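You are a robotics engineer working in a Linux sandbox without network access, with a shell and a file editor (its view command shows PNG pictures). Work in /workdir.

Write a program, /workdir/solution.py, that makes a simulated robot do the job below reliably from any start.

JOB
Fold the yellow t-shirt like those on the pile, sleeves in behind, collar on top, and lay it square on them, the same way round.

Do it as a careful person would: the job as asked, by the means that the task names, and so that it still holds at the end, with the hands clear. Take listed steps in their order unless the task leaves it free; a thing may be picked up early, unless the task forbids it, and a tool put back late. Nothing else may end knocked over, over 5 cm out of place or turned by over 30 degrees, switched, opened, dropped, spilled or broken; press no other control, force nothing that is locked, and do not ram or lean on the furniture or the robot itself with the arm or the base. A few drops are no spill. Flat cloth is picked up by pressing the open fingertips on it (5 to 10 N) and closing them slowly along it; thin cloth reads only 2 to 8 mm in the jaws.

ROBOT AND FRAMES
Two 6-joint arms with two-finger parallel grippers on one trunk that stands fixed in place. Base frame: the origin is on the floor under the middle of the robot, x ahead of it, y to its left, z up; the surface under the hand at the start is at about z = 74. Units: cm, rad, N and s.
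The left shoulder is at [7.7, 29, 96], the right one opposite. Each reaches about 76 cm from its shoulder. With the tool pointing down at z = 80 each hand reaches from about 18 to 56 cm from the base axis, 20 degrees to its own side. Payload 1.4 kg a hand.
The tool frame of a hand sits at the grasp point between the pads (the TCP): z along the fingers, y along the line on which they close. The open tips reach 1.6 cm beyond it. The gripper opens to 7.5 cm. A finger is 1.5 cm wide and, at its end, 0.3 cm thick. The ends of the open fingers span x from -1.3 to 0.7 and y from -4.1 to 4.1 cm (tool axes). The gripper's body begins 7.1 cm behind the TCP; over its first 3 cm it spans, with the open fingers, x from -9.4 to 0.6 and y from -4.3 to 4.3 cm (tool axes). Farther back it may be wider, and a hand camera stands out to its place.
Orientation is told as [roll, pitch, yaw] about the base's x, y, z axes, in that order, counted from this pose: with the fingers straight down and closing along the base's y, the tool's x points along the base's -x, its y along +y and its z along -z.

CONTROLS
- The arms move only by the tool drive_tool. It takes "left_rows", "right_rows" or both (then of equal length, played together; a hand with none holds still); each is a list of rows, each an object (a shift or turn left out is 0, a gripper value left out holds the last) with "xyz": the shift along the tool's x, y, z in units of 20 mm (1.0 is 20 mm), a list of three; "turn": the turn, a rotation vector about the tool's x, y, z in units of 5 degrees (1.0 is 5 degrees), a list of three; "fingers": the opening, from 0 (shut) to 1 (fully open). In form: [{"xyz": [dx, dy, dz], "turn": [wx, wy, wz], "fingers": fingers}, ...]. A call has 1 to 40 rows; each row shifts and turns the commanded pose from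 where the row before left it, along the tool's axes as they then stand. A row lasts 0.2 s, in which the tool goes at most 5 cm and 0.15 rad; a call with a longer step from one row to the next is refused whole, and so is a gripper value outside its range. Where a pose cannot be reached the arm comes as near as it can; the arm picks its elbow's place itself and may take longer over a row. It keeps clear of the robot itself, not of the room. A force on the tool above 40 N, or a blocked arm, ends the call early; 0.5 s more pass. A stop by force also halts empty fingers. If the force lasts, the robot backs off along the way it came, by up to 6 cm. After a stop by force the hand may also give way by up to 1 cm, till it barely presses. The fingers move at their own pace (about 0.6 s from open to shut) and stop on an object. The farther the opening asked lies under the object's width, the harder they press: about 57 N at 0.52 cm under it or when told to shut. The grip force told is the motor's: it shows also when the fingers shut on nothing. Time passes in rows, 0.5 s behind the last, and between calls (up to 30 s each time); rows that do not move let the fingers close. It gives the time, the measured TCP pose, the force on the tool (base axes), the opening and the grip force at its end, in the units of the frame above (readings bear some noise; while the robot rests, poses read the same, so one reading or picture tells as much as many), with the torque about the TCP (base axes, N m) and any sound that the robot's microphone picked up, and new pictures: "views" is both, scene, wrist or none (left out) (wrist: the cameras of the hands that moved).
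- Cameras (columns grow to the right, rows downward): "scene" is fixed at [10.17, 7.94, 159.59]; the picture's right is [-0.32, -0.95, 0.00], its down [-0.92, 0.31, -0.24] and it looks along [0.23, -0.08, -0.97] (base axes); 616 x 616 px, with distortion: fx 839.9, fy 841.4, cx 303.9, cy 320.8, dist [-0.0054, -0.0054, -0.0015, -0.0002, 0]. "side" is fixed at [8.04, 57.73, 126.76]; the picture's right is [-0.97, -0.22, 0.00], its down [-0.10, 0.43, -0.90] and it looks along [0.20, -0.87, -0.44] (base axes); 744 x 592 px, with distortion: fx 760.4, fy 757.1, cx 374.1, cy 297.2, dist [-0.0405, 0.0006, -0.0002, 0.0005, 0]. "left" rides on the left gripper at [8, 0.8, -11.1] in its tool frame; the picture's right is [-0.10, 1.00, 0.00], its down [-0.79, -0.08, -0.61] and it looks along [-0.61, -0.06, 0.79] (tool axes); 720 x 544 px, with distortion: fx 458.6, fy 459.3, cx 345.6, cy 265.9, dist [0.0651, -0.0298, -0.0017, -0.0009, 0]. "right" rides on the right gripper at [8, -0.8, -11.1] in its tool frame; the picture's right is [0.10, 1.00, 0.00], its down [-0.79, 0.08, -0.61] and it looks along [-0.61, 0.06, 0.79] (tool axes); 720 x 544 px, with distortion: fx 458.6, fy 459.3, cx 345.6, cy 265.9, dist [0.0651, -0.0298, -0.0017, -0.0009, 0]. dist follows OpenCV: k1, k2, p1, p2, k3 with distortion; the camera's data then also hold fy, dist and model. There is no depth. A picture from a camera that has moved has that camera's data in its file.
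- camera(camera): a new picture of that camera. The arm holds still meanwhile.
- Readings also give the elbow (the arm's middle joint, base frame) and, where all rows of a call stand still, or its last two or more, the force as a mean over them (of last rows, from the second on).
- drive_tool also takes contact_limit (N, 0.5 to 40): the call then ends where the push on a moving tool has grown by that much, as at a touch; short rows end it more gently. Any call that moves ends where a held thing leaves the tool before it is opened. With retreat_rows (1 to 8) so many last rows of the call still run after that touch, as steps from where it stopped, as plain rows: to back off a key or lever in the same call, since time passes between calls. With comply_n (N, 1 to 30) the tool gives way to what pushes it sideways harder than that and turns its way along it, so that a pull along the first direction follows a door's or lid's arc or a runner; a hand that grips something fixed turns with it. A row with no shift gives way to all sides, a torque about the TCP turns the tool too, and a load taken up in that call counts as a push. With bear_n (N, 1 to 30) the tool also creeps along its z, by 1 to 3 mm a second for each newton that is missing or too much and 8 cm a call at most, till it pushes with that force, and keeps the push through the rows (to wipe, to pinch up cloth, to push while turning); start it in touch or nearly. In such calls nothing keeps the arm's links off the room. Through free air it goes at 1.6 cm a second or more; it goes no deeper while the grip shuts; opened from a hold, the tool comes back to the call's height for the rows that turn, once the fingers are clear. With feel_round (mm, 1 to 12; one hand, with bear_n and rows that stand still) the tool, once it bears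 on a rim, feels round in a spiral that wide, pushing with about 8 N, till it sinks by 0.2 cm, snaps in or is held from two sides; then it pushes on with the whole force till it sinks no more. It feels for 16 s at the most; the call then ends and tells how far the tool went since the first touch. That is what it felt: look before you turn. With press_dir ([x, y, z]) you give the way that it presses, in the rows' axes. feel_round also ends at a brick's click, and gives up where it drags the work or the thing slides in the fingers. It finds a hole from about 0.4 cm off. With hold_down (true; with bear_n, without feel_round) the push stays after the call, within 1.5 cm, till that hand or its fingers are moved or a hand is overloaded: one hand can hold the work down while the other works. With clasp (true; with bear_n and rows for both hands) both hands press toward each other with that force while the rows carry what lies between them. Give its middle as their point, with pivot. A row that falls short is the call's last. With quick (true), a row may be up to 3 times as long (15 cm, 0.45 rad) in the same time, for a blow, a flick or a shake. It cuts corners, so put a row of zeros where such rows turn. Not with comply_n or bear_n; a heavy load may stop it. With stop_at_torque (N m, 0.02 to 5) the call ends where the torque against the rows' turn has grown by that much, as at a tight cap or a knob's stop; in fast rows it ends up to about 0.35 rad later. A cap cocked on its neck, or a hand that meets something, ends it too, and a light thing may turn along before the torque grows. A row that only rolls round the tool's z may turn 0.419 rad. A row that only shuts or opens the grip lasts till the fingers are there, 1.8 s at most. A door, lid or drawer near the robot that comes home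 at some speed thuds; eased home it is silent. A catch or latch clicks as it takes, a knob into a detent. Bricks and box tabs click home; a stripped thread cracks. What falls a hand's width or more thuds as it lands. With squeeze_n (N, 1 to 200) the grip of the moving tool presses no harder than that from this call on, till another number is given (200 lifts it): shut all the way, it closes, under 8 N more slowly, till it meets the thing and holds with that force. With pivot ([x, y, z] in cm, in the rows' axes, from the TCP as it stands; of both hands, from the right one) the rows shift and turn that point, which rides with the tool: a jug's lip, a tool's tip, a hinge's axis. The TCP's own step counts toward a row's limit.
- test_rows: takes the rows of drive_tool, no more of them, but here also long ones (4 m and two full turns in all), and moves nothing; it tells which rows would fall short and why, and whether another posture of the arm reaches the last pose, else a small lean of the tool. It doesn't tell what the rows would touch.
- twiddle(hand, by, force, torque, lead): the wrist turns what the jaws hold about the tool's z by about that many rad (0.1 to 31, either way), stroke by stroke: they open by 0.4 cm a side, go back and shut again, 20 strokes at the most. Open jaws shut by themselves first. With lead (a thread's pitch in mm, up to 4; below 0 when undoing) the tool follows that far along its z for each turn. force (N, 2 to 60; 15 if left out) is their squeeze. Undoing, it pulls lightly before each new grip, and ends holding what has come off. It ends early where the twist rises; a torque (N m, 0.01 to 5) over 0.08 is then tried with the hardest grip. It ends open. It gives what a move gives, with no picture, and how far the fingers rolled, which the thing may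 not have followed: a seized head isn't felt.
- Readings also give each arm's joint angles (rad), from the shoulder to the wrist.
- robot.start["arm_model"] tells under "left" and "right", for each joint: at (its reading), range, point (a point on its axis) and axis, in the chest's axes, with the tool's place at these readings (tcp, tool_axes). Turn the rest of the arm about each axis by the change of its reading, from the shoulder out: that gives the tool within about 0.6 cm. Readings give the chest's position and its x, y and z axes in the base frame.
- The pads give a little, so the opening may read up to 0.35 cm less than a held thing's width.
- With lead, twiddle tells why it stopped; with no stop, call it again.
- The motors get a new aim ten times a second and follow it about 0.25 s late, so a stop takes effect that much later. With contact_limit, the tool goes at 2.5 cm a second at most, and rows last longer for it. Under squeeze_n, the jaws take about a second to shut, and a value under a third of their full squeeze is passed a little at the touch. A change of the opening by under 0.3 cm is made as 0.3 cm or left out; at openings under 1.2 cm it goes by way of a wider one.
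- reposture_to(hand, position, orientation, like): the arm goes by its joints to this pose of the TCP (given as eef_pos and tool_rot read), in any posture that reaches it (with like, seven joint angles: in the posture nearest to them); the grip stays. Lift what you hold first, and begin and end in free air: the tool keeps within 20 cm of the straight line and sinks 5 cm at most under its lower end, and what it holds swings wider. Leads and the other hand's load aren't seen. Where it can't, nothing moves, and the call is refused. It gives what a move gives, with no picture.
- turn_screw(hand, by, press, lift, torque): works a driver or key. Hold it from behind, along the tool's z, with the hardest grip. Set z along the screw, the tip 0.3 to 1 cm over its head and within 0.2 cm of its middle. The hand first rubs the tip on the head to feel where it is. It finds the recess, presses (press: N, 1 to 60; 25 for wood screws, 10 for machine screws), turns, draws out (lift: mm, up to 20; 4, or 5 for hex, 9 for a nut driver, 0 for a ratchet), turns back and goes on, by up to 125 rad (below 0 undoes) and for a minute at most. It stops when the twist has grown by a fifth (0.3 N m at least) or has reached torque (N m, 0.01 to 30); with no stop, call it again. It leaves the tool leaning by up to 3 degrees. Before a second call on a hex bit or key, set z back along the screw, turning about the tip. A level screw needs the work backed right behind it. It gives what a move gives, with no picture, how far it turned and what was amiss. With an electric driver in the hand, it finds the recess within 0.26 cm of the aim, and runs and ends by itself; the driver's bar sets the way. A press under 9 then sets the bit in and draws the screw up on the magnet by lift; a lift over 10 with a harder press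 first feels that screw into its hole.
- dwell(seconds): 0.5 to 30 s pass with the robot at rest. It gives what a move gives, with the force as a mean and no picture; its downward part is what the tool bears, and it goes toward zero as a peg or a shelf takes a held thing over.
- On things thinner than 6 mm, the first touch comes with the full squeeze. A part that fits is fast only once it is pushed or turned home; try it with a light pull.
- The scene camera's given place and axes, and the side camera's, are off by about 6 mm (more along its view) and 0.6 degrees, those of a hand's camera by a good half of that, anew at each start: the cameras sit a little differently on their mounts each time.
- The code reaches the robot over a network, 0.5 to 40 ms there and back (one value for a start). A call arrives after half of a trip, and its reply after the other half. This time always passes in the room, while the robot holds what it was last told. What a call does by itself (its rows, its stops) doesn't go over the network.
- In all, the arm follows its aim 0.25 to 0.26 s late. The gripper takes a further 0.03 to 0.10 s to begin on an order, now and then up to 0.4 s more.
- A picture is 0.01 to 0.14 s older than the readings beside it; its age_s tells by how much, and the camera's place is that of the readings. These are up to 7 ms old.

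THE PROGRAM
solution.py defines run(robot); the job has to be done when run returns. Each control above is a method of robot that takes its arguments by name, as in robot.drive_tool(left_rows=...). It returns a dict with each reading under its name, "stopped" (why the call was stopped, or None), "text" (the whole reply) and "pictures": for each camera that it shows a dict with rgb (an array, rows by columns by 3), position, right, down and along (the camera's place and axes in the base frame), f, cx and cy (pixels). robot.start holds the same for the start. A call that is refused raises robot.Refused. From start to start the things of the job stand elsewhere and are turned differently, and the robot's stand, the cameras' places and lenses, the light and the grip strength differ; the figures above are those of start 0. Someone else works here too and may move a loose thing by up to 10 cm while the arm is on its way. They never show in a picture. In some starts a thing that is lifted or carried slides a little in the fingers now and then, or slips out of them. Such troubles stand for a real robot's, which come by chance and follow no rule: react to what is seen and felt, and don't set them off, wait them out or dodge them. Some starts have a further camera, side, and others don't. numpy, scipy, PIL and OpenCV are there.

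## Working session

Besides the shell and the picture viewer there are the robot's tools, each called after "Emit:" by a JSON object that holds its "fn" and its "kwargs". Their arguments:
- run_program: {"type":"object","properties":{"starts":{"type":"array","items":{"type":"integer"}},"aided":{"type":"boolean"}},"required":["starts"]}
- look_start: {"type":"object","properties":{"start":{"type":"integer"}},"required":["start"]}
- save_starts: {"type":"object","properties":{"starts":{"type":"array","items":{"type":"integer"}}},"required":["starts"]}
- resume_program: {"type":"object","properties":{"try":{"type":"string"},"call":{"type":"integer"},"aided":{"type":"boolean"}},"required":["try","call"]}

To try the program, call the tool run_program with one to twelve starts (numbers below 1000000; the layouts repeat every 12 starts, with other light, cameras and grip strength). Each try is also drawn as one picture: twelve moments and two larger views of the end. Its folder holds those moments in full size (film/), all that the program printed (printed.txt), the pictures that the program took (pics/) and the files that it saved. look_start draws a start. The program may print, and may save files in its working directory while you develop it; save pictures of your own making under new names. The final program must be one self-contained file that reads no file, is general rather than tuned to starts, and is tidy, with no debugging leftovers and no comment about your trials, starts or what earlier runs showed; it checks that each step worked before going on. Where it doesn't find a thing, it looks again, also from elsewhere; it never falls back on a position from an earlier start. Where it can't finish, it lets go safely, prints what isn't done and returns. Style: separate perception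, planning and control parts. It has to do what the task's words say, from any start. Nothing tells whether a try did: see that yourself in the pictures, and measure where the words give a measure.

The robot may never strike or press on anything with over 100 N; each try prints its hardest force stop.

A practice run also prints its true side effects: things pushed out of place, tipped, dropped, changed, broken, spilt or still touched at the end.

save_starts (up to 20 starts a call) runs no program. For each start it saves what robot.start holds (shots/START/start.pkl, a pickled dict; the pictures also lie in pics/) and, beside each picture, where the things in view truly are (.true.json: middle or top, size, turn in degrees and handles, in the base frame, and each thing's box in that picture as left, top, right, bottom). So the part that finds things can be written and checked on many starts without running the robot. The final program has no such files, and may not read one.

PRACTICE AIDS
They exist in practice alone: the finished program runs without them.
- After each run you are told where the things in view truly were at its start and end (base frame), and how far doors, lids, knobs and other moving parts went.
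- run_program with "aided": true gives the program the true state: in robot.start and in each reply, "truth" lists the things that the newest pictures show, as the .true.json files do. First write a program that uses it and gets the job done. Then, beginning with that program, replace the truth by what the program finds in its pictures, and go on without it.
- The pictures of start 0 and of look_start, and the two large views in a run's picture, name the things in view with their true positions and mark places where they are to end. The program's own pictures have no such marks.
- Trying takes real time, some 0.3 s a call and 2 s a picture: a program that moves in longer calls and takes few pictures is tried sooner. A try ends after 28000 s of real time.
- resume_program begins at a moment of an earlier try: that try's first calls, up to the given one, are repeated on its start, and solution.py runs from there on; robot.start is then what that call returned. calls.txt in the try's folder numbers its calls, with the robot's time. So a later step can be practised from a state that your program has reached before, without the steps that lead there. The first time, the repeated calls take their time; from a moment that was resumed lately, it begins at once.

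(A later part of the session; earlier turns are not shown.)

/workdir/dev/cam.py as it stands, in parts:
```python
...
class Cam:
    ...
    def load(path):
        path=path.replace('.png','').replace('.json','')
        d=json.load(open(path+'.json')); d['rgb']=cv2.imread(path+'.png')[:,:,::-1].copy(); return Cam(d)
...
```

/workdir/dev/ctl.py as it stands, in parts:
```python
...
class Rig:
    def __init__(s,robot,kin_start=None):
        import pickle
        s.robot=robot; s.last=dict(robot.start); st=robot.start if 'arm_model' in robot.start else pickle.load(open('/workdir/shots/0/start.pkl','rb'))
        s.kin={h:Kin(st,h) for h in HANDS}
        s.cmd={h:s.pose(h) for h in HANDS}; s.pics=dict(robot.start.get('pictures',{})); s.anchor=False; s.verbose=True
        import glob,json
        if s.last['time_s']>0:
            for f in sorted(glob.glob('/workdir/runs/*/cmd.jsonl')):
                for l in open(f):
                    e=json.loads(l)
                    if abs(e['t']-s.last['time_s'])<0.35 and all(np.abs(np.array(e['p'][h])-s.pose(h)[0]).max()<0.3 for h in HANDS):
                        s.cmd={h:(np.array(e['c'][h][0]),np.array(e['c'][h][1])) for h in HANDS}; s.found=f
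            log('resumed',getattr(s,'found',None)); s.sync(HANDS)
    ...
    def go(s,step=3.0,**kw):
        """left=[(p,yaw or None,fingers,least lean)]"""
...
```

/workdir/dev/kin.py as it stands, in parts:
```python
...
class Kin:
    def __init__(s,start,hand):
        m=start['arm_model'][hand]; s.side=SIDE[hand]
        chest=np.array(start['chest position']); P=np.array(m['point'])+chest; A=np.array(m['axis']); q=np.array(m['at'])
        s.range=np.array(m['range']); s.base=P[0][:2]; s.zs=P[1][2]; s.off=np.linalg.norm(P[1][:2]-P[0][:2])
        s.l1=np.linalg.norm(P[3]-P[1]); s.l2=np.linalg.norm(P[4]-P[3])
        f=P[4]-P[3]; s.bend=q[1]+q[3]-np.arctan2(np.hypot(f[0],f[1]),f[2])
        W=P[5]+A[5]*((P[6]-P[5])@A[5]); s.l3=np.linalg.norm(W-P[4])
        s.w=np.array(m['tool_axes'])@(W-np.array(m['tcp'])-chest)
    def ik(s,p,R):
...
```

View /workdir/v/a.jpg

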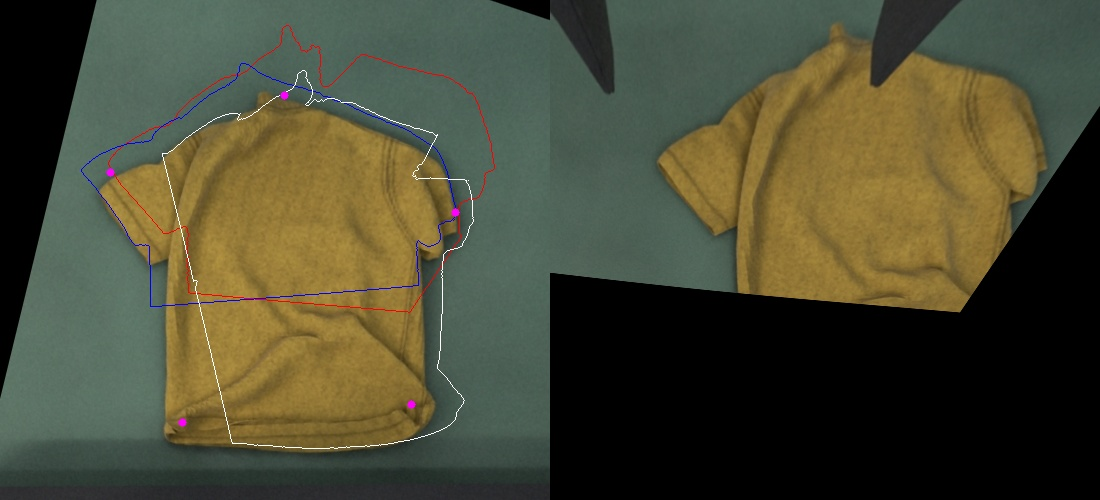

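```bash
cd /workdir; mkdir -p src; cat > src/a_geometry.py <<'E'
import math
from dataclasses import dataclass, field

import cv2
import numpy as np
from scipy import ndimage, optimize
from scipy.spatial import cKDTree
from scipy.spatial.transform import Rotation

cv2.setNumThreads(1)

# ======================================================================================
# Geometry (base frame, cm and rad)
# ======================================================================================

HANDS = ("left", "right")
OTHER = {"left": "right", "right": "left"}
SIDE = {"left": 1.0, "right": -1.0}
UP = np.array([0.0, 0.0, 1.0])
FINGERS_DOWN = np.diag([-1.0, 1.0, -1.0])
TIP = 1.6          # the fingertips reach this far beyond the TCP
JAW = 7.5          # widest opening
TABLE_Z = 74.0


class Trouble(Exception):
    """A step did not work; the caller looks again and tries anew."""


def unit(v):
    v = np.asarray(v, float)
    return v / np.maximum(np.linalg.norm(v, axis=-1, keepdims=True), 1e-9)


def length(v):
    return np.linalg.norm(v, axis=-1)


def wrap(angle):
    return (angle + np.pi) % (2 * np.pi) - np.pi


def heading(v):
    v = np.asarray(v)
    return np.arctan2(v[..., 1], v[..., 0])


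def direction(angle):
    return np.stack([np.cos(angle), np.sin(angle)], -1)


def left_of(v):
    v = np.asarray(v)
    return np.stack([-v[..., 1], v[..., 0]], -1)


def above(xy, height):
    """Points at a height over the table."""
    xy = np.asarray(xy, float)[..., :2]
    return np.concatenate([xy, np.broadcast_to(TABLE_Z + np.asarray(height), xy.shape[:-1])[..., None]], -1)


def rotation(vector):
    vector = np.asarray(vector, float)
    return Rotation.from_rotvec(vector.reshape(-1, 3)).as_matrix().reshape(vector.shape + (3,))


def rotation_vector(matrix):
    return Rotation.from_matrix(matrix).as_rotvec()


def tool_axes(yaw, lean):
    """Fingers down, turned by yaw, then leaned so that they point toward the level vector lean."""
    yaw, lean = np.asarray(yaw, float), np.asarray(lean, float)
    tilt = np.stack([lean[..., 1], -lean[..., 0], np.zeros(lean.shape[:-1])], -1)
    return rotation(tilt) @ rotation(yaw[..., None] * UP) @ FINGERS_DOWN


def yaw_and_lean(axes):
    """The inverse of tool_axes."""
    fingers = axes[:, 2]
    lean = unit(fingers[:2]) * math.acos(np.clip(-fingers[2], -1, 1))
    upright = rotation([-lean[1], lean[0], 0.0]) @ axes
    return math.atan2(-upright[1, 0], -upright[0, 0]), lean


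class ArmModel:
    """Closed-form kinematics of one arm, and its shape as a set of balls."""

    # link (0 forearm, 1 wrist, 2 tool), centre in that link's axes, radius
    BALLS = np.array([
        [0, 0.0, 0.0, 0.0, 5.1], [0, -4.0, 0.2, 8.1, 4.2], [0, 0.2, 0.8, 15.6, 3.5],
        [1, 1.7, 0.0, 0.0, 2.5], [1, -10.5, 0.0, 8.4, 2.5], [1, -5.0, 0.0, 7.5, 2.0], [1, 0.2, 0.9, 7.5, 1.5],
        [2, -5.5, -0.4, -12.4, 1.2], [2, -2.8, 4.0, -8.8, 1.0], [2, -1.9, -3.8, -7.9, 1.0],
        [2, -9.5, 5.0, -7.2, 1.3], [2, -9.0, -4.0, -7.0, 1.3], [2, 8.2, 0.0, -13.0, 1.5],
        [2, 2.2, 0.0, -14.0, 1.0], [2, 0.0, 3.0, 0.0, 0.9], [2, 0.0, -3.0, 0.0, 0.9]])
    BODY = slice(0, 14)      # all but the fingers
    HAND = slice(3, 16)

    def __init__(self, start, hand):
        model = start["arm_model"][hand]
        chest = np.array(start["chest position"])
        point, axis, at = np.array(model["point"]) + chest, np.array(model["axis"]), model["at"]
        forearm = point[4] - point[3]
        wrist = point[5] + axis[5] * ((point[6] - point[5]) @ axis[5])
        self.side = SIDE[hand]
        self.range = np.delete(np.array(model["range"]), 2, 0)
        self.base, self.shoulder_z = point[0, :2], point[1, 2]
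        self.shoulder_out = length(point[1, :2] - point[0, :2])
        self.links = length(point[3] - point[1]), length(forearm), length(wrist - point[4])
        self.crank = at[1] + at[3] - math.atan2(length(forearm[:2]), forearm[2])
        self.wrist = np.array(model["tool_axes"]) @ (wrist - np.array(model["tcp"]) - chest)

    def bearing(self, point):
        return heading(np.asarray(point)[..., :2] - self.base)

    def distance(self, point):
        return length(np.asarray(point)[..., :2] - self.base)

    def solve(self, tip, axes):
        """Joint angles, reach to spare (cm) and ball centres for fingertips at tip; takes stacks of poses."""
        upper, fore, neck = self.links
        fingers = axes[..., 2]
        tcp = tip - TIP * fingers
        wrist = tcp + axes @ self.wrist
        bearing = self.bearing(wrist)
        out = np.stack([np.cos(bearing), np.sin(bearing), 0 * bearing], -1)
        across = np.cross(UP, out)

        def frame(angle):
            sin, cos = np.sin(angle)[..., None], np.cos(angle)[..., None]
            return np.stack([cos * out - sin * UP, across, sin * out + cos * UP], -1)

        pitch = np.arctan2((fingers * out).sum(-1), fingers[..., 2]) % (2 * np.pi)
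        radius = self.distance(wrist) - self.shoulder_out - neck * np.sin(pitch)
        rise = wrist[..., 2] - self.shoulder_z - neck * np.cos(pitch)
        span = np.hypot(radius, rise)
        bend = np.arccos(np.clip((span ** 2 - upper ** 2 - fore ** 2) / (2 * upper * fore), -1, 1))
        shoulder = np.arctan2(radius, rise) - np.arctan2(fore * np.sin(bend), upper + fore * np.cos(bend))
        fore_axes, wrist_axes = frame(shoulder + bend), frame(pitch)
        hinge = wrist_axes[..., 0]
        roll = np.arctan2((axes[..., 0] * np.cross(fingers, hinge)).sum(-1), (axes[..., 0] * hinge).sum(-1))
        swing = np.arcsin(np.clip((fingers * across).sum(-1), -1, 1))
        joints = np.stack([-self.side * bearing, shoulder, bend + self.crank, pitch - shoulder - bend - self.crank,
                           np.pi / 2 + self.side * swing, -self.side * roll], -1)
        knuckle = wrist - neck * wrist_axes[..., 2]
        frames = (knuckle - fore * fore_axes[..., 2], fore_axes), (knuckle, wrist_axes), (tcp, axes)
        balls = [origin[..., None, :] + self.BALLS[self.BALLS[:, 0] == i, 1:4] @ np.swapaxes(link, -1, -2)
                 for i, (origin, link) in enumerate(frames)]
        return joints, upper + fore - span, np.concatenate(balls, -2)

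    def joint_room(self, joints):
        return np.minimum(joints - self.range[:, 0], self.range[:, 1] - joints).min(-1)
E
cat > src/d_motion.py <<'E'


# ======================================================================================
# Planning: arm motions
# ======================================================================================

@dataclass
class Goal:
    """Where the fingertips are to go. The tool's axes are given, or left to the planner."""
    tip: np.ndarray
    axes: np.ndarray = None
    yaw: float = None        # wished for, where axes is not given
    fingers: float = None


class MotionPlanner:
    """Chooses the tool's orientation along given fingertip paths, clear of joint stops, robot and room."""

    PLINTH = np.array([16.6, 44.0, 88.0])     # front, side and top of the beam that bears the arms
    NODE_SPACING = 6.0
    POSTURES = np.radians(np.array([(yaw, out, across) for yaw in range(-105, 106, 15)
                                    for out in range(-20, 101, 8) for across in (-28, -14, 0, 14, 28)], float))

    def __init__(self, start):
        self.arms = {hand: ArmModel(start, hand) for hand in HANDS}
        self.room = None
        steps = (self.POSTURES[:, None] - self.POSTURES[None]).astype(np.float32)
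        self.change = (steps ** 2).sum(-1)

    def violation(self, hand, tip, axes, other_balls=None):
        """How far (about cm) poses go beyond what is safe; 0 where they are fine."""
        arm, radius = self.arms[hand], ArmModel.BALLS[:, 4]
        joints, spare, balls = arm.solve(tip, axes)
        beyond = np.abs(balls) - self.PLINTH
        beyond[..., 0] = balls[..., 0] - self.PLINTH[0]
        plinth = length(np.maximum(beyond, 0)) + np.minimum(beyond.max(-1), 0) - radius
        hand_balls = balls[..., ArmModel.HAND, :]
        column = np.hypot(arm.distance(hand_balls), np.maximum(hand_balls[..., 2] - 108, 0)) - radius[ArmModel.HAND]
        pole = length(hand_balls[..., :2]) - radius[ArmModel.HAND]
        body = balls[..., ArmModel.BODY, :]
        ground = TABLE_Z if self.room is None else self.room.height(body)
        gaps = [20 * (arm.joint_room(joints) - 0.11), spare - 0.8, plinth.min(-1) - 2.5, column.min(-1) - 10.0,
                pole.min(-1) - 8.0, (body[..., 2] - radius[ArmModel.BODY] - ground).min(-1) - 2.5]
        if other_balls is not None:
            apart = length(balls[..., :, None, :] - other_balls[..., None, :, :]) - radius - radius[:, None]
            gaps.append(apart.min((-1, -2)) - 3.0)
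        return sum(np.maximum(-gap, 0) for gap in gaps)

    def balls(self, hand, tip, axes):
        return self.arms[hand].solve(np.asarray(tip, float), axes)[2]

    def posture_of(self, hand, tip, axes):
        bearing = self.arms[hand].bearing(tip)
        yaw, lean = yaw_and_lean(axes)
        return np.array([wrap(yaw - bearing), lean @ direction(bearing), lean @ left_of(direction(bearing))])

    def axes_of(self, hand, tip, postures):
        bearing = self.arms[hand].bearing(tip)
        out = direction(bearing)
        return tool_axes(bearing + postures[..., 0], postures[..., 1:2] * out + postures[..., 2:3] * left_of(out))

    def orient(self, hand, nodes, other_balls):
        """Axes for each node, by dynamic programming over a grid of postures."""
        options, back, total = [], [], np.zeros(1)
        for i, node in enumerate(nodes):
            if node.axes is None:
                postures = self.POSTURES
                axes = self.axes_of(hand, node.tip, postures)
                cost = postures ** 2 @ [0.05, 0.25, 0.5]
                if node.yaw is not None:
                    cost += 0.8 * wrap(postures[:, 0] + self.arms[hand].bearing(node.tip) - node.yaw) ** 2
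                alone = self.violation(hand, node.tip, axes)
                cost += 5 * alone
                if other_balls is not None:
                    near = alone < alone.min() + 1.0
                    cost[near] += 5 * (self.violation(hand, node.tip, axes[near], other_balls[i]) - alone[near])
                    cost[~near] += 50
            else:
                postures, axes, cost = self.posture_of(hand, node.tip, node.axes)[None], node.axes[None], 0.0
            if options:
                before = options[-1][0]
                change = self.change if len(before) == len(postures) > 1 else \
                    ((postures[:, None] - before[None]) ** 2).sum(-1)
                through = 4 * change + total.astype(np.float32)
                back.append(through.argmin(1))
                total = through.min(1) + cost
            options.append((postures, axes))
        picks = [int(total.argmin())]
        for step in reversed(back):
            picks.append(step[picks[-1]])
        return np.array([axes[pick] for (_, axes), pick in zip(options, reversed(picks))])

    def plan(self, poses, goals):
        """Paths from poses (hand: tip, axes) through goals (hand: list of Goal), both hands in step.

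        Returns tips and axes by hand, the node at which each goal is met, and the worst violation."""
        nodes = {hand: [Goal(*poses[hand])] for hand in goals}
        ends = []
        for leg in zip(*goals.values()):
            count = max(length(goal.tip - nodes[hand][-1].tip) for hand, goal in zip(goals, leg)) / self.NODE_SPACING
            count = max(1, math.ceil(count))
            for hand, goal in zip(goals, leg):
                last = nodes[hand][-1]
                steady = last.axes is not None and goal.axes is not None and np.abs(last.axes - goal.axes).max() < 0.1
                nodes[hand] += [Goal(last.tip + (goal.tip - last.tip) * i / count, goal.axes if steady else None,
                                     goal.yaw) for i in range(1, count)] + [goal]
            ends.append(len(nodes[hand]) - 1)
        count = ends[-1] + 1
        tips = {hand: np.array([node.tip for node in nodes[hand]], float) for hand in goals}
        balls = {hand: np.repeat(self.balls(hand, *poses[hand])[None], count, 0) for hand in HANDS if hand not in goals}
        axes = {}

        def worst(hand):
            return self.violation(hand, tips[hand], axes[hand], balls[OTHER[hand]])[1:].max()

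        for hand in list(goals) * len(goals):
            if hand not in axes or worst(hand) > 0:
                axes[hand] = self.orient(hand, nodes[hand], balls.get(OTHER[hand]))
                balls[hand] = self.balls(hand, tips[hand], axes[hand])
        return tips, axes, ends, max(worst(hand) for hand in goals)
E
cat > src/f_control.py <<'E'


# ======================================================================================
# Control: the arms
# ======================================================================================

class Arms:
    """Drives the two arms by fingertip poses and keeps track of what they were last told."""

    MAX_ROWS = 40
    MAX_TURN = 0.135

    def __init__(self, robot, planner):
        self.robot, self.planner = robot, planner
        self.reading = dict(robot.start)
        self.told = {hand: self.pose(hand) for hand in HANDS}

    def pose(self, hand):
        """Fingertip position and tool axes as read."""
        axes = Rotation.from_euler("xyz", self.reading[hand + "_tool_rot"]).as_matrix() @ FINGERS_DOWN
        return np.array(self.reading[hand + "_eef_pos"]) + TIP * axes[:, 2], axes

    def tip(self, hand):
        return self.pose(hand)[0]

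    def opening(self, hand):
        return self.reading[hand + "_gripper_width"]

    def force(self, hand):
        return np.array(self.reading[hand + "_wrist_force"])

    def rows(self, hand, track):
        tip, axes = self.told[hand]
        rows = []
        for next_tip, next_axes, fingers in track:
            shift = axes.T @ ((next_tip - TIP * next_axes[:, 2]) - (tip - TIP * axes[:, 2]))
            rows.append({"xyz": (shift / 2).tolist(),
                         "turn": (rotation_vector(axes.T @ next_axes) / math.radians(5)).tolist()})
            if fingers is not None:
                rows[-1]["fingers"] = float(fingers)
            tip, axes = next_tip, next_axes
        return rows

    def play(self, tracks, **options):
        """Plays tracks (hand: a tip, axes and fingers for each row). Returns whether a touch ended them."""
        count = len(next(iter(tracks.values())))
        for first in range(0, count, self.MAX_ROWS):
            part = {hand: track[first:first + self.MAX_ROWS] for hand, track in tracks.items()}
            before = dict(self.told)
            reply = self.robot.drive_tool(**{hand + "_rows": self.rows(hand, part[hand]) for hand in part}, **options)
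            self.reading.update(reply)
            stopped = reply["stopped"] or ""
            short = [text for key, text in reply.items() if "out of reach" in key]
            if "contact_limit" in options and "as much as was asked" in stopped:
                for hand in part:
                    (tip, axes), way = before[hand], unit(part[hand][-1][0] - before[hand][0])
                    self.told[hand] = tip + way * (way @ (self.tip(hand) - tip)), axes
                trace(self, reply, part)  # DEV
                return True
            if stopped or short:
                self.told.update({hand: self.pose(hand) for hand in part})
                trace(self, reply, part)  # DEV
                raise Trouble("a move ended early: " + (stopped or short[0]))
            for hand in part:
                self.told[hand] = part[hand][-1][:2]
            trace(self, reply, part)  # DEV
            for hand in part:
                self.correct_drift(hand)
            trace(self, None, part)  # DEV
        return False

    def correct_drift(self, hand):
        """In free air the tool rests near its command; what lies beyond that is an error in our books."""
        if length(self.force(hand)) > 6.0:
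            return
        (tip, axes), (told_tip, told_axes) = self.pose(hand), self.told[hand]
        shift, turn = tip - told_tip, rotation_vector(axes @ told_axes.T)
        self.told[hand] = (told_tip + unit(shift) * max(0.0, length(shift) - 0.7),
                           rotation(unit(turn) * max(0.0, length(turn) - 0.035)) @ told_axes)

    def move(self, goals, speed=4.0, tolerance=2.0, **options):
        """Moves through goals (hand: Goal or list of them) at so many cm a row."""
        goals = {hand: list(way) if isinstance(way, (list, tuple)) else [way] for hand, way in goals.items()}
        tips, axes, ends, violation = self.planner.plan(self.told, goals)
        if violation > 0: log("  violation", round(violation, 2))  # DEV
        if violation > tolerance:
            raise Trouble("no safe way for the arms")
        turns = {hand: rotation_vector(np.swapaxes(axes[hand][:-1], 1, 2) @ axes[hand][1:]) for hand in goals}
        spans = np.max([np.maximum(length(np.diff(tips[hand], axis=0)) / speed, length(turns[hand]) / self.MAX_TURN)
                        for hand in goals], 0)
        clock = np.r_[0, np.cumsum(spans + 1e-6)]
        tracks = {hand: [] for hand in goals}
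        for leg, (first, last) in enumerate(zip([0] + ends, ends)):
            moments = np.linspace(clock[first], clock[last], math.ceil(clock[last] - clock[first]) + 1)[1:]
            for place in np.interp(moments, clock, np.arange(len(clock))):
                node = min(int(place), last - 1)
                part = place - node
                for hand in goals:
                    tracks[hand].append((tips[hand][node] * (1 - part) + tips[hand][node + 1] * part,
                                         axes[hand][node] @ rotation(turns[hand][node] * part),
                                         goals[hand][leg].fingers))
        return self.play(tracks, **options)

    def shift(self, shifts, speed=2.0, fingers=None, **options):
        """Moves hands straight by shifts (hand: vector) without turning them."""
        count = max(1, math.ceil(max(length(np.asarray(shift, float)) for shift in shifts.values()) / speed))
        return self.play({hand: [(self.told[hand][0] + np.asarray(shift) * i / count, self.told[hand][1], fingers)
                                 for i in range(1, count + 1)] for hand, shift in shifts.items()}, **options)

    def picture(self, camera):
        return self.robot.camera(camera=camera)["pictures"][camera]
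E
cat > dev/devtools.py <<'E'
import json,glob,time,os,pickle,numpy as np
from scipy.spatial.transform import Rotation as _R
np.set_printoptions(precision=1,suppress=True,linewidth=200)
_log=None; _t=[time.time()]; T0=time.time()
def log(*a):
    global _log
    if _log is None: _log=open('log.txt','a')
    print(*a,file=_log,flush=True)
def truth(arms,name='yellow'):
    for t in arms.reading.get('truth',[]):
        if name in t['name']: return t
def tlog(arms):
    y=truth(arms)
    if y: log('  T',y['own_corners'],y['neck'],y['lies_open'],y['top_z']); return np.array(y['own_corners']),np.array(y['neck'])
NCALL=[0]
def trace(arms,reply,hands):
    H=('left','right')
    with open('cmd.jsonl','a') as f: f.write(json.dumps({'t':arms.reading['time_s'],'p':{h:arms.tip(h).tolist() for h in H},'told':{h:[arms.told[h][0].tolist(),arms.told[h][1].tolist()] for h in H}})+'\n')
    if reply is None: return
    o=f"t={reply['time_s']} ({time.time()-_t[0]:.0f}s)"; _t[0]=time.time()
    for h in hands:
        p,R=arms.pose(h); c,C=arms.told[h]
        o+=f" {h[0]}:{p} e{p-c} {np.degrees(np.linalg.norm(_R.from_matrix(R@C.T).as_rotvec())):.1f}d F{arms.force(h).round(0)} w{arms.opening(h)}"
    ex={k[:30]:str(v)[:100] for k,v in reply.items() if k not in arms.robot.start and k not in('pictures','truth','text') and not any(w in k for w in('allow','mean','stop'))}
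    log(o.replace('  ',' '),(reply['stopped'] or '')[:80].replace('the force on the tool changed by as much as','touch'),ex or '')
def resume(arms):
    H=('left','right'); found=None
    if arms.reading['time_s']>0:
        for f in sorted(glob.glob('/workdir/runs/*/cmd.jsonl')):
            for l in open(f):
                e=json.loads(l)
                if 'told' in e and abs(e['t']-arms.reading['time_s'])<8 and all(np.abs(np.array(e['p'][h])-arms.tip(h)).max()<0.15 for h in H):
                    arms.told={h:(np.array(e['told'][h][0]),np.array(e['told'][h][1])) for h in H}; found=f
        log('resumed',found)
def start_of(robot):
    return robot.start if 'arm_model' in robot.start else pickle.load(open('/workdir/shots/0/start.pkl','rb'))
def start_no(): return int(os.getcwd().split('start')[-1].split('_')[0])
E
cat > tools/build.py <<'E'
"""build.py dev [exp.py] | final"""
import sys,glob,re
src=''.join(open(f).read() for f in sorted(glob.glob('/workdir/src/*.py')))
if sys.argv[1]=='final':
    src=''.join(l for l in src.splitlines(True) if not l.rstrip().endswith('# DEV'))
    open('/workdir/solution.py','w').write(src)
else:
    src="import sys; sys.path.insert(0,'/workdir/dev')\nfrom devtools import *\n"+src
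    open('/workdir/dev/lib.py','w').write(src)
    if len(sys.argv)>2: src+='\n\n'+open(sys.argv[2]).read()
    if sys.argv[1]=='dev': open('/workdir/solution.py','w').write(src)
E
mkdir -p exp; cat > exp/calib.py <<'E'
def run(robot):
    pl=MotionPlanner(robot.start); A=Arms(robot,pl); rng=np.random.default_rng(start_no()); c=np.array(truth(A)['centre']); out=[]
    park={h:Goal(np.array([30,SIDE[h]*45,100.]),fingers=1) for h in HANDS}
    A.move(park); out.append(('scene',A.picture('scene'),None))
    for h in HANDS:
        n=0
        while n<16:
            tip=c+np.r_[rng.uniform(-22,22,2),rng.uniform(7,38)]; ax=pl.axes_of(h,tip,np.array([rng.uniform(-1.7,1.7),rng.uniform(-.3,1),rng.uniform(-.6,.6)]))
            if pl.violation(h,tip,ax,pl.balls(OTHER[h],*A.told[OTHER[h]]))>0 or (tip[2]<90 and length(tip[:2]-c[:2])>12): continue
            q=ax.T@(c-tip)+[0,0,TIP]-[8,0,-11.1]; u,v=q[1]/(q@[-.61,0,.79]),(q@[-.79,0,-.61])/(q@[-.61,0,.79])
            if abs(u)>0.4 or not -0.4<v<-0.1 or q@[-.61,0,.79]<0: continue
            try: A.move({h:Goal(tip,ax)},tolerance=0.3)
            except Trouble as e: log(e); continue
            out.append((h,A.picture(h),{k:v for k,v in A.reading.items() if k.startswith(h)})); n+=1
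        A.move({h:park[h]})
    pickle.dump((out,A.reading['truth']),open('calib.pkl','wb'))
E
python3 tools/build.py dev exp/calib.py; cat > dev/t.py <<'E'
from lib import *
d=pickle.load(open('/workdir/shots/0/start.pkl','rb'))
class R: start=d
pl=MotionPlanner(d); A=Arms(R,pl)
print(pl.arms['left'].solve(*A.pose('left'))[0].round(3).tolist(),d['left_joint angles'])
t=time.time(); tips,axes,ends,v=pl.plan(A.told,{h:[Goal(np.array([45,SIDE[h]*10,120.])),Goal(np.array([22,SIDE[h]*10,75.]))] for h in HANDS}); print(time.time()-t,v)
print(np.degrees([pl.posture_of('left',t,a) for t,a in zip(tips['left'],axes['left'])]).T)
E
cd dev; python3 t.py
```

```text
[0.511, 0.22, 1.608, 1.306, 1.56, 0.505] [0.511, 0.222, 0.0, 1.606, 1.307, 1.56, 0.504]
0.5094542503356934 0.0
[[ 33.4  30.   15.   15.   15.   15.   15.   15.   15.   15.   15.   15.   15.   15.   15. ]
 [  0.5  12.   20.   28.   44.   52.   44.   36.   28.   20.   12.    4.   -4.  -12.  -20. ]
 [ -0.6  -0.   -0.   -0.    0.   -0.   -0.   -0.    0.   -0.   -0.   -0.    0.    0.   -0. ]]
```

Emit:
{"fn": "run_program", "kwargs": {"starts": [0,1,3], "aided": true}}

```text
start 0: the program ran to its end; ended at 105 s after 68 calls; force stops 0; side effects: none; picture: runs/015_start0/film.png
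truly, at the start (base frame, cm): yellow t-shirt middle [37.7, 0.4, 76.2], its own corners (two of the hem, then the upper outer ends) [[34.4, -6.0, 75.7], [33.4, -3.0, 74.1], [39.1, -2.1, 74.1], [28.6, 7.7, 74.1]], the middle of its top edge [40.2, 3.3, 74.4], 23% lying open; folded red t-shirt middle [37.9, -35.3, 79.1], turned -109.0 degrees; folded white t-shirt middle [37.4, -36.0, 77.0], turned -108.0 degrees; folded blue t-shirt middle [38.0, -35.6, 75.0], turned -110.0 degrees
truly, at the end (base frame, cm): yellow t-shirt middle [37.7, 0.4, 76.2], its own corners (two of the hem, then the upper outer ends) [[34.4, -6.0, 75.7], [33.4, -3.0, 74.1], [39.1, -2.1, 74.1], [28.6, 7.7, 74.1]], the middle of its top edge [40.2, 3.3, 74.4], 23% lying open; folded red t-shirt middle [37.9, -35.3, 79.1], turned -109.0 degrees; folded white t-shirt middle [37.4, -36.0, 77.0], turned -108.0 degrees; folded blue t-shirt middle [38.0, -35.6, 75.0], turned -110.0 degrees; twine spool middle [35.8, -79.5, 77.7], turned -90.0 degrees; clothes basket middle [63.8, -46.5, 78.2], turned -90.0 degrees

start 1: the program ran to its end; ended at 99 s after 68 calls; force stops 0; side effects: none; picture: runs/015_start1/film.png
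truly, at the start (base frame, cm): yellow t-shirt middle [38.3, 8.4, 76.2], its own corners (two of the hem, then the upper outer ends) [[33.2, 3.2, 75.7], [33.1, 6.4, 74.1], [38.9, 5.5, 74.1], [31.7, 18.0, 74.1]], the middle of its top edge [41.5, 10.4, 74.4], 23% lying open; folded red t-shirt middle [33.9, -22.0, 79.1], turned -93.0 degrees; folded white t-shirt middle [33.8, -22.7, 77.0], turned -92.0 degrees; folded blue t-shirt middle [34.3, -22.1, 75.0], turned -95.0 degrees
truly, at the end (base frame, cm): yellow t-shirt middle [38.3, 8.4, 76.2], its own corners (two of the hem, then the upper outer ends) [[33.2, 3.2, 75.7], [33.1, 6.4, 74.1], [38.9, 5.5, 74.1], [31.7, 18.0, 74.1]], the middle of its top edge [41.5, 10.4, 74.4], 23% lying open; folded red t-shirt middle [33.9, -22.0, 79.1], turned -93.0 degrees; twine spool middle [40.8, -64.5, 77.7], turned -90.0 degrees; folded white t-shirt middle [33.8, -22.7, 77.0], turned -92.0 degrees; folded blue t-shirt middle [34.3, -22.1, 75.0], turned -95.0 degrees; spool carrier middle [50.3, -64.5, 75.0], turned -90.0 degrees

start 3: the program ran to its end; ended at 106 s after 68 calls; force stops 0; side effects: none; picture: runs/015_start3/film.png
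truly, at the start (base frame, cm): yellow t-shirt middle [43.5, 0.5, 76.2], its own corners (two of the hem, then the upper outer ends) [[36.8, -2.3, 75.7], [38.0, 0.7, 74.1], [43.0, -2.4, 74.1], [41.3, 11.9, 74.1]], the middle of its top edge [47.3, 1.0, 74.4], 23% lying open; folded red t-shirt middle [40.1, -31.5, 79.1], turned -122.0 degrees; folded white t-shirt middle [39.2, -32.0, 77.0], turned -120.0 degrees; folded blue t-shirt middle [39.9, -31.6, 75.0], turned -123.0 degrees
truly, at the end (base frame, cm): yellow t-shirt middle [43.5, 0.5, 76.2], its own corners (two of the hem, then the upper outer ends) [[36.8, -2.3, 75.7], [38.0, 0.7, 74.1], [43.0, -2.4, 74.1], [41.3, 11.9, 74.1]], the middle of its top edge [47.3, 1.0, 74.4], 23% lying open; folded red t-shirt middle [40.1, -31.5, 79.1], turned -122.0 degrees; folded white t-shirt middle [39.2, -32.0, 77.0], turned -120.0 degrees; folded blue t-shirt middle [39.9, -31.6, 75.0], turned -123.0 degrees
```

```bash
cd /workdir; ls; ls src exp dev tools runs; cat src/a_geometry.py
```

```text
dev
exp
pics
runs
shots
solution.py
src
start0
tools
v
dev:
__pycache__
cam.py
col.npz
ctl.py
devtools.py
fitcol.py
fitcol2.py
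kin.py
lib.py
t.py

exp:
calib.py

runs:
002_start0
003_start0
004_start0
005_start0
006_start0
007_start0
008_start0
009_start0
010_start0
011_start0
012_start1
012_start2
012_start3
012_start8
013_start0
014_start0
014_start1
014_start2
014_start3
014_start4
014_start5
014_start6
014_start7
015_start0
015_start1
015_start3

src:
a_geometry.py
d_motion.py
f_control.py

tools:
build.py
last.sh
sheet.py
import math
from dataclasses import dataclass, field

import cv2
import numpy as np
from scipy import ndimage, optimize
from scipy.spatial import cKDTree
from scipy.spatial.transform import Rotation

cv2.setNumThreads(1)

# ======================================================================================
# Geometry (base frame, cm and rad)
# ======================================================================================

HANDS = ("left", "right")
OTHER = {"left": "right", "right": "left"}
SIDE = {"left": 1.0, "right": -1.0}
UP = np.array([0.0, 0.0, 1.0])
FINGERS_DOWN = np.diag([-1.0, 1.0, -1.0])
TIP = 1.6          # the fingertips reach this far beyond the TCP
JAW = 7.5          # widest opening
TABLE_Z = 74.0


class Trouble(Exception):
    """A step did not work; the caller looks again and tries anew."""


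def unit(v):
    v = np.asarray(v, float)
    return v / np.maximum(np.linalg.norm(v, axis=-1, keepdims=True), 1e-9)


def length(v):
    return np.linalg.norm(v, axis=-1)


def wrap(angle):
    return (angle + np.pi) % (2 * np.pi) - np.pi


def heading(v):
    v = np.asarray(v)
    return np.arctan2(v[..., 1], v[..., 0])


def direction(angle):
    return np.stack([np.cos(angle), np.sin(angle)], -1)


def left_of(v):
    v = np.asarray(v)
    return np.stack([-v[..., 1], v[..., 0]], -1)


def above(xy, height):
    """Points at a height over the table."""
    xy = np.asarray(xy, float)[..., :2]
    return np.concatenate([xy, np.broadcast_to(TABLE_Z + np.asarray(height), xy.shape[:-1])[..., None]], -1)


def rotation(vector):
    vector = np.asarray(vector, float)
    return Rotation.from_rotvec(vector.reshape(-1, 3)).as_matrix().reshape(vector.shape + (3,))


def rotation_vector(matrix):
    return Rotation.from_matrix(matrix).as_rotvec()


def tool_axes(yaw, lean):
    """Fingers down, turned by yaw, then leaned so that they point toward the level vector lean."""
    yaw, lean = np.asarray(yaw, float), np.asarray(lean, float)
    tilt = np.stack([lean[..., 1], -lean[..., 0], np.zeros(lean.shape[:-1])], -1)
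    return rotation(tilt) @ rotation(yaw[..., None] * UP) @ FINGERS_DOWN


def yaw_and_lean(axes):
    """The inverse of tool_axes."""
    fingers = axes[:, 2]
    lean = unit(fingers[:2]) * math.acos(np.clip(-fingers[2], -1, 1))
    upright = rotation([-lean[1], lean[0], 0.0]) @ axes
    return math.atan2(-upright[1, 0], -upright[0, 0]), lean


class ArmModel:
    """Closed-form kinematics of one arm, and its shape as a set of balls."""

    # link (0 forearm, 1 wrist, 2 tool), centre in that link's axes, radius
    BALLS = np.array([
        [0, 0.0, 0.0, 0.0, 5.1], [0, -4.0, 0.2, 8.1, 4.2], [0, 0.2, 0.8, 15.6, 3.5],
        [1, 1.7, 0.0, 0.0, 2.5], [1, -10.5, 0.0, 8.4, 2.5], [1, -5.0, 0.0, 7.5, 2.0], [1, 0.2, 0.9, 7.5, 1.5],
        [2, -5.5, -0.4, -12.4, 1.2], [2, -2.8, 4.0, -8.8, 1.0], [2, -1.9, -3.8, -7.9, 1.0],
        [2, -9.5, 5.0, -7.2, 1.3], [2, -9.0, -4.0, -7.0, 1.3], [2, 8.2, 0.0, -13.0, 1.5],
        [2, 2.2, 0.0, -14.0, 1.0], [2, 0.0, 3.0, 0.0, 0.9], [2, 0.0, -3.0, 0.0, 0.9]])
    BODY = slice(0, 14)      # all but the fingers
    HAND = slice(3, 16)

    def __init__(self, start, hand):
        model = start["arm_model"][hand]
        chest = np.array(start["chest position"])
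        point, axis, at = np.array(model["point"]) + chest, np.array(model["axis"]), model["at"]
        forearm = point[4] - point[3]
        wrist = point[5] + axis[5] * ((point[6] - point[5]) @ axis[5])
        self.side = SIDE[hand]
        self.range = np.delete(np.array(model["range"]), 2, 0)
        self.base, self.shoulder_z = point[0, :2], point[1, 2]
        self.shoulder_out = length(point[1, :2] - point[0, :2])
        self.links = length(point[3] - point[1]), length(forearm), length(wrist - point[4])
        self.crank = at[1] + at[3] - math.atan2(length(forearm[:2]), forearm[2])
        self.wrist = np.array(model["tool_axes"]) @ (wrist - np.array(model["tcp"]) - chest)

    def bearing(self, point):
        return heading(np.asarray(point)[..., :2] - self.base)

    def distance(self, point):
        return length(np.asarray(point)[..., :2] - self.base)

    def solve(self, tip, axes):
        """Joint angles, reach to spare (cm) and ball centres for fingertips at tip; takes stacks of poses."""
        upper, fore, neck = self.links
        fingers = axes[..., 2]
        tcp = tip - TIP * fingers
        wrist = tcp + axes @ self.wrist
        bearing = self.bearing(wrist)
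        out = np.stack([np.cos(bearing), np.sin(bearing), 0 * bearing], -1)
        across = np.cross(UP, out)

        def frame(angle):
            sin, cos = np.sin(angle)[..., None], np.cos(angle)[..., None]
            return np.stack([cos * out - sin * UP, across, sin * out + cos * UP], -1)

        pitch = np.arctan2((fingers * out).sum(-1), fingers[..., 2]) % (2 * np.pi)
        radius = self.distance(wrist) - self.shoulder_out - neck * np.sin(pitch)
        rise = wrist[..., 2] - self.shoulder_z - neck * np.cos(pitch)
        span = np.hypot(radius, rise)
        bend = np.arccos(np.clip((span ** 2 - upper ** 2 - fore ** 2) / (2 * upper * fore), -1, 1))
        shoulder = np.arctan2(radius, rise) - np.arctan2(fore * np.sin(bend), upper + fore * np.cos(bend))
        fore_axes, wrist_axes = frame(shoulder + bend), frame(pitch)
        hinge = wrist_axes[..., 0]
        roll = np.arctan2((axes[..., 0] * np.cross(fingers, hinge)).sum(-1), (axes[..., 0] * hinge).sum(-1))
        swing = np.arcsin(np.clip((fingers * across).sum(-1), -1, 1))
        joints = np.stack([-self.side * bearing, shoulder, bend + self.crank, pitch - shoulder - bend - self.crank,
                           np.pi / 2 + self.side * swing, -self.side * roll], -1)
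        knuckle = wrist - neck * wrist_axes[..., 2]
        frames = (knuckle - fore * fore_axes[..., 2], fore_axes), (knuckle, wrist_axes), (tcp, axes)
        balls = [origin[..., None, :] + self.BALLS[self.BALLS[:, 0] == i, 1:4] @ np.swapaxes(link, -1, -2)
                 for i, (origin, link) in enumerate(frames)]
        return joints, upper + fore - span, np.concatenate(balls, -2)

    def joint_room(self, joints):
        return np.minimum(joints - self.range[:, 0], self.range[:, 1] - joints).min(-1)
```

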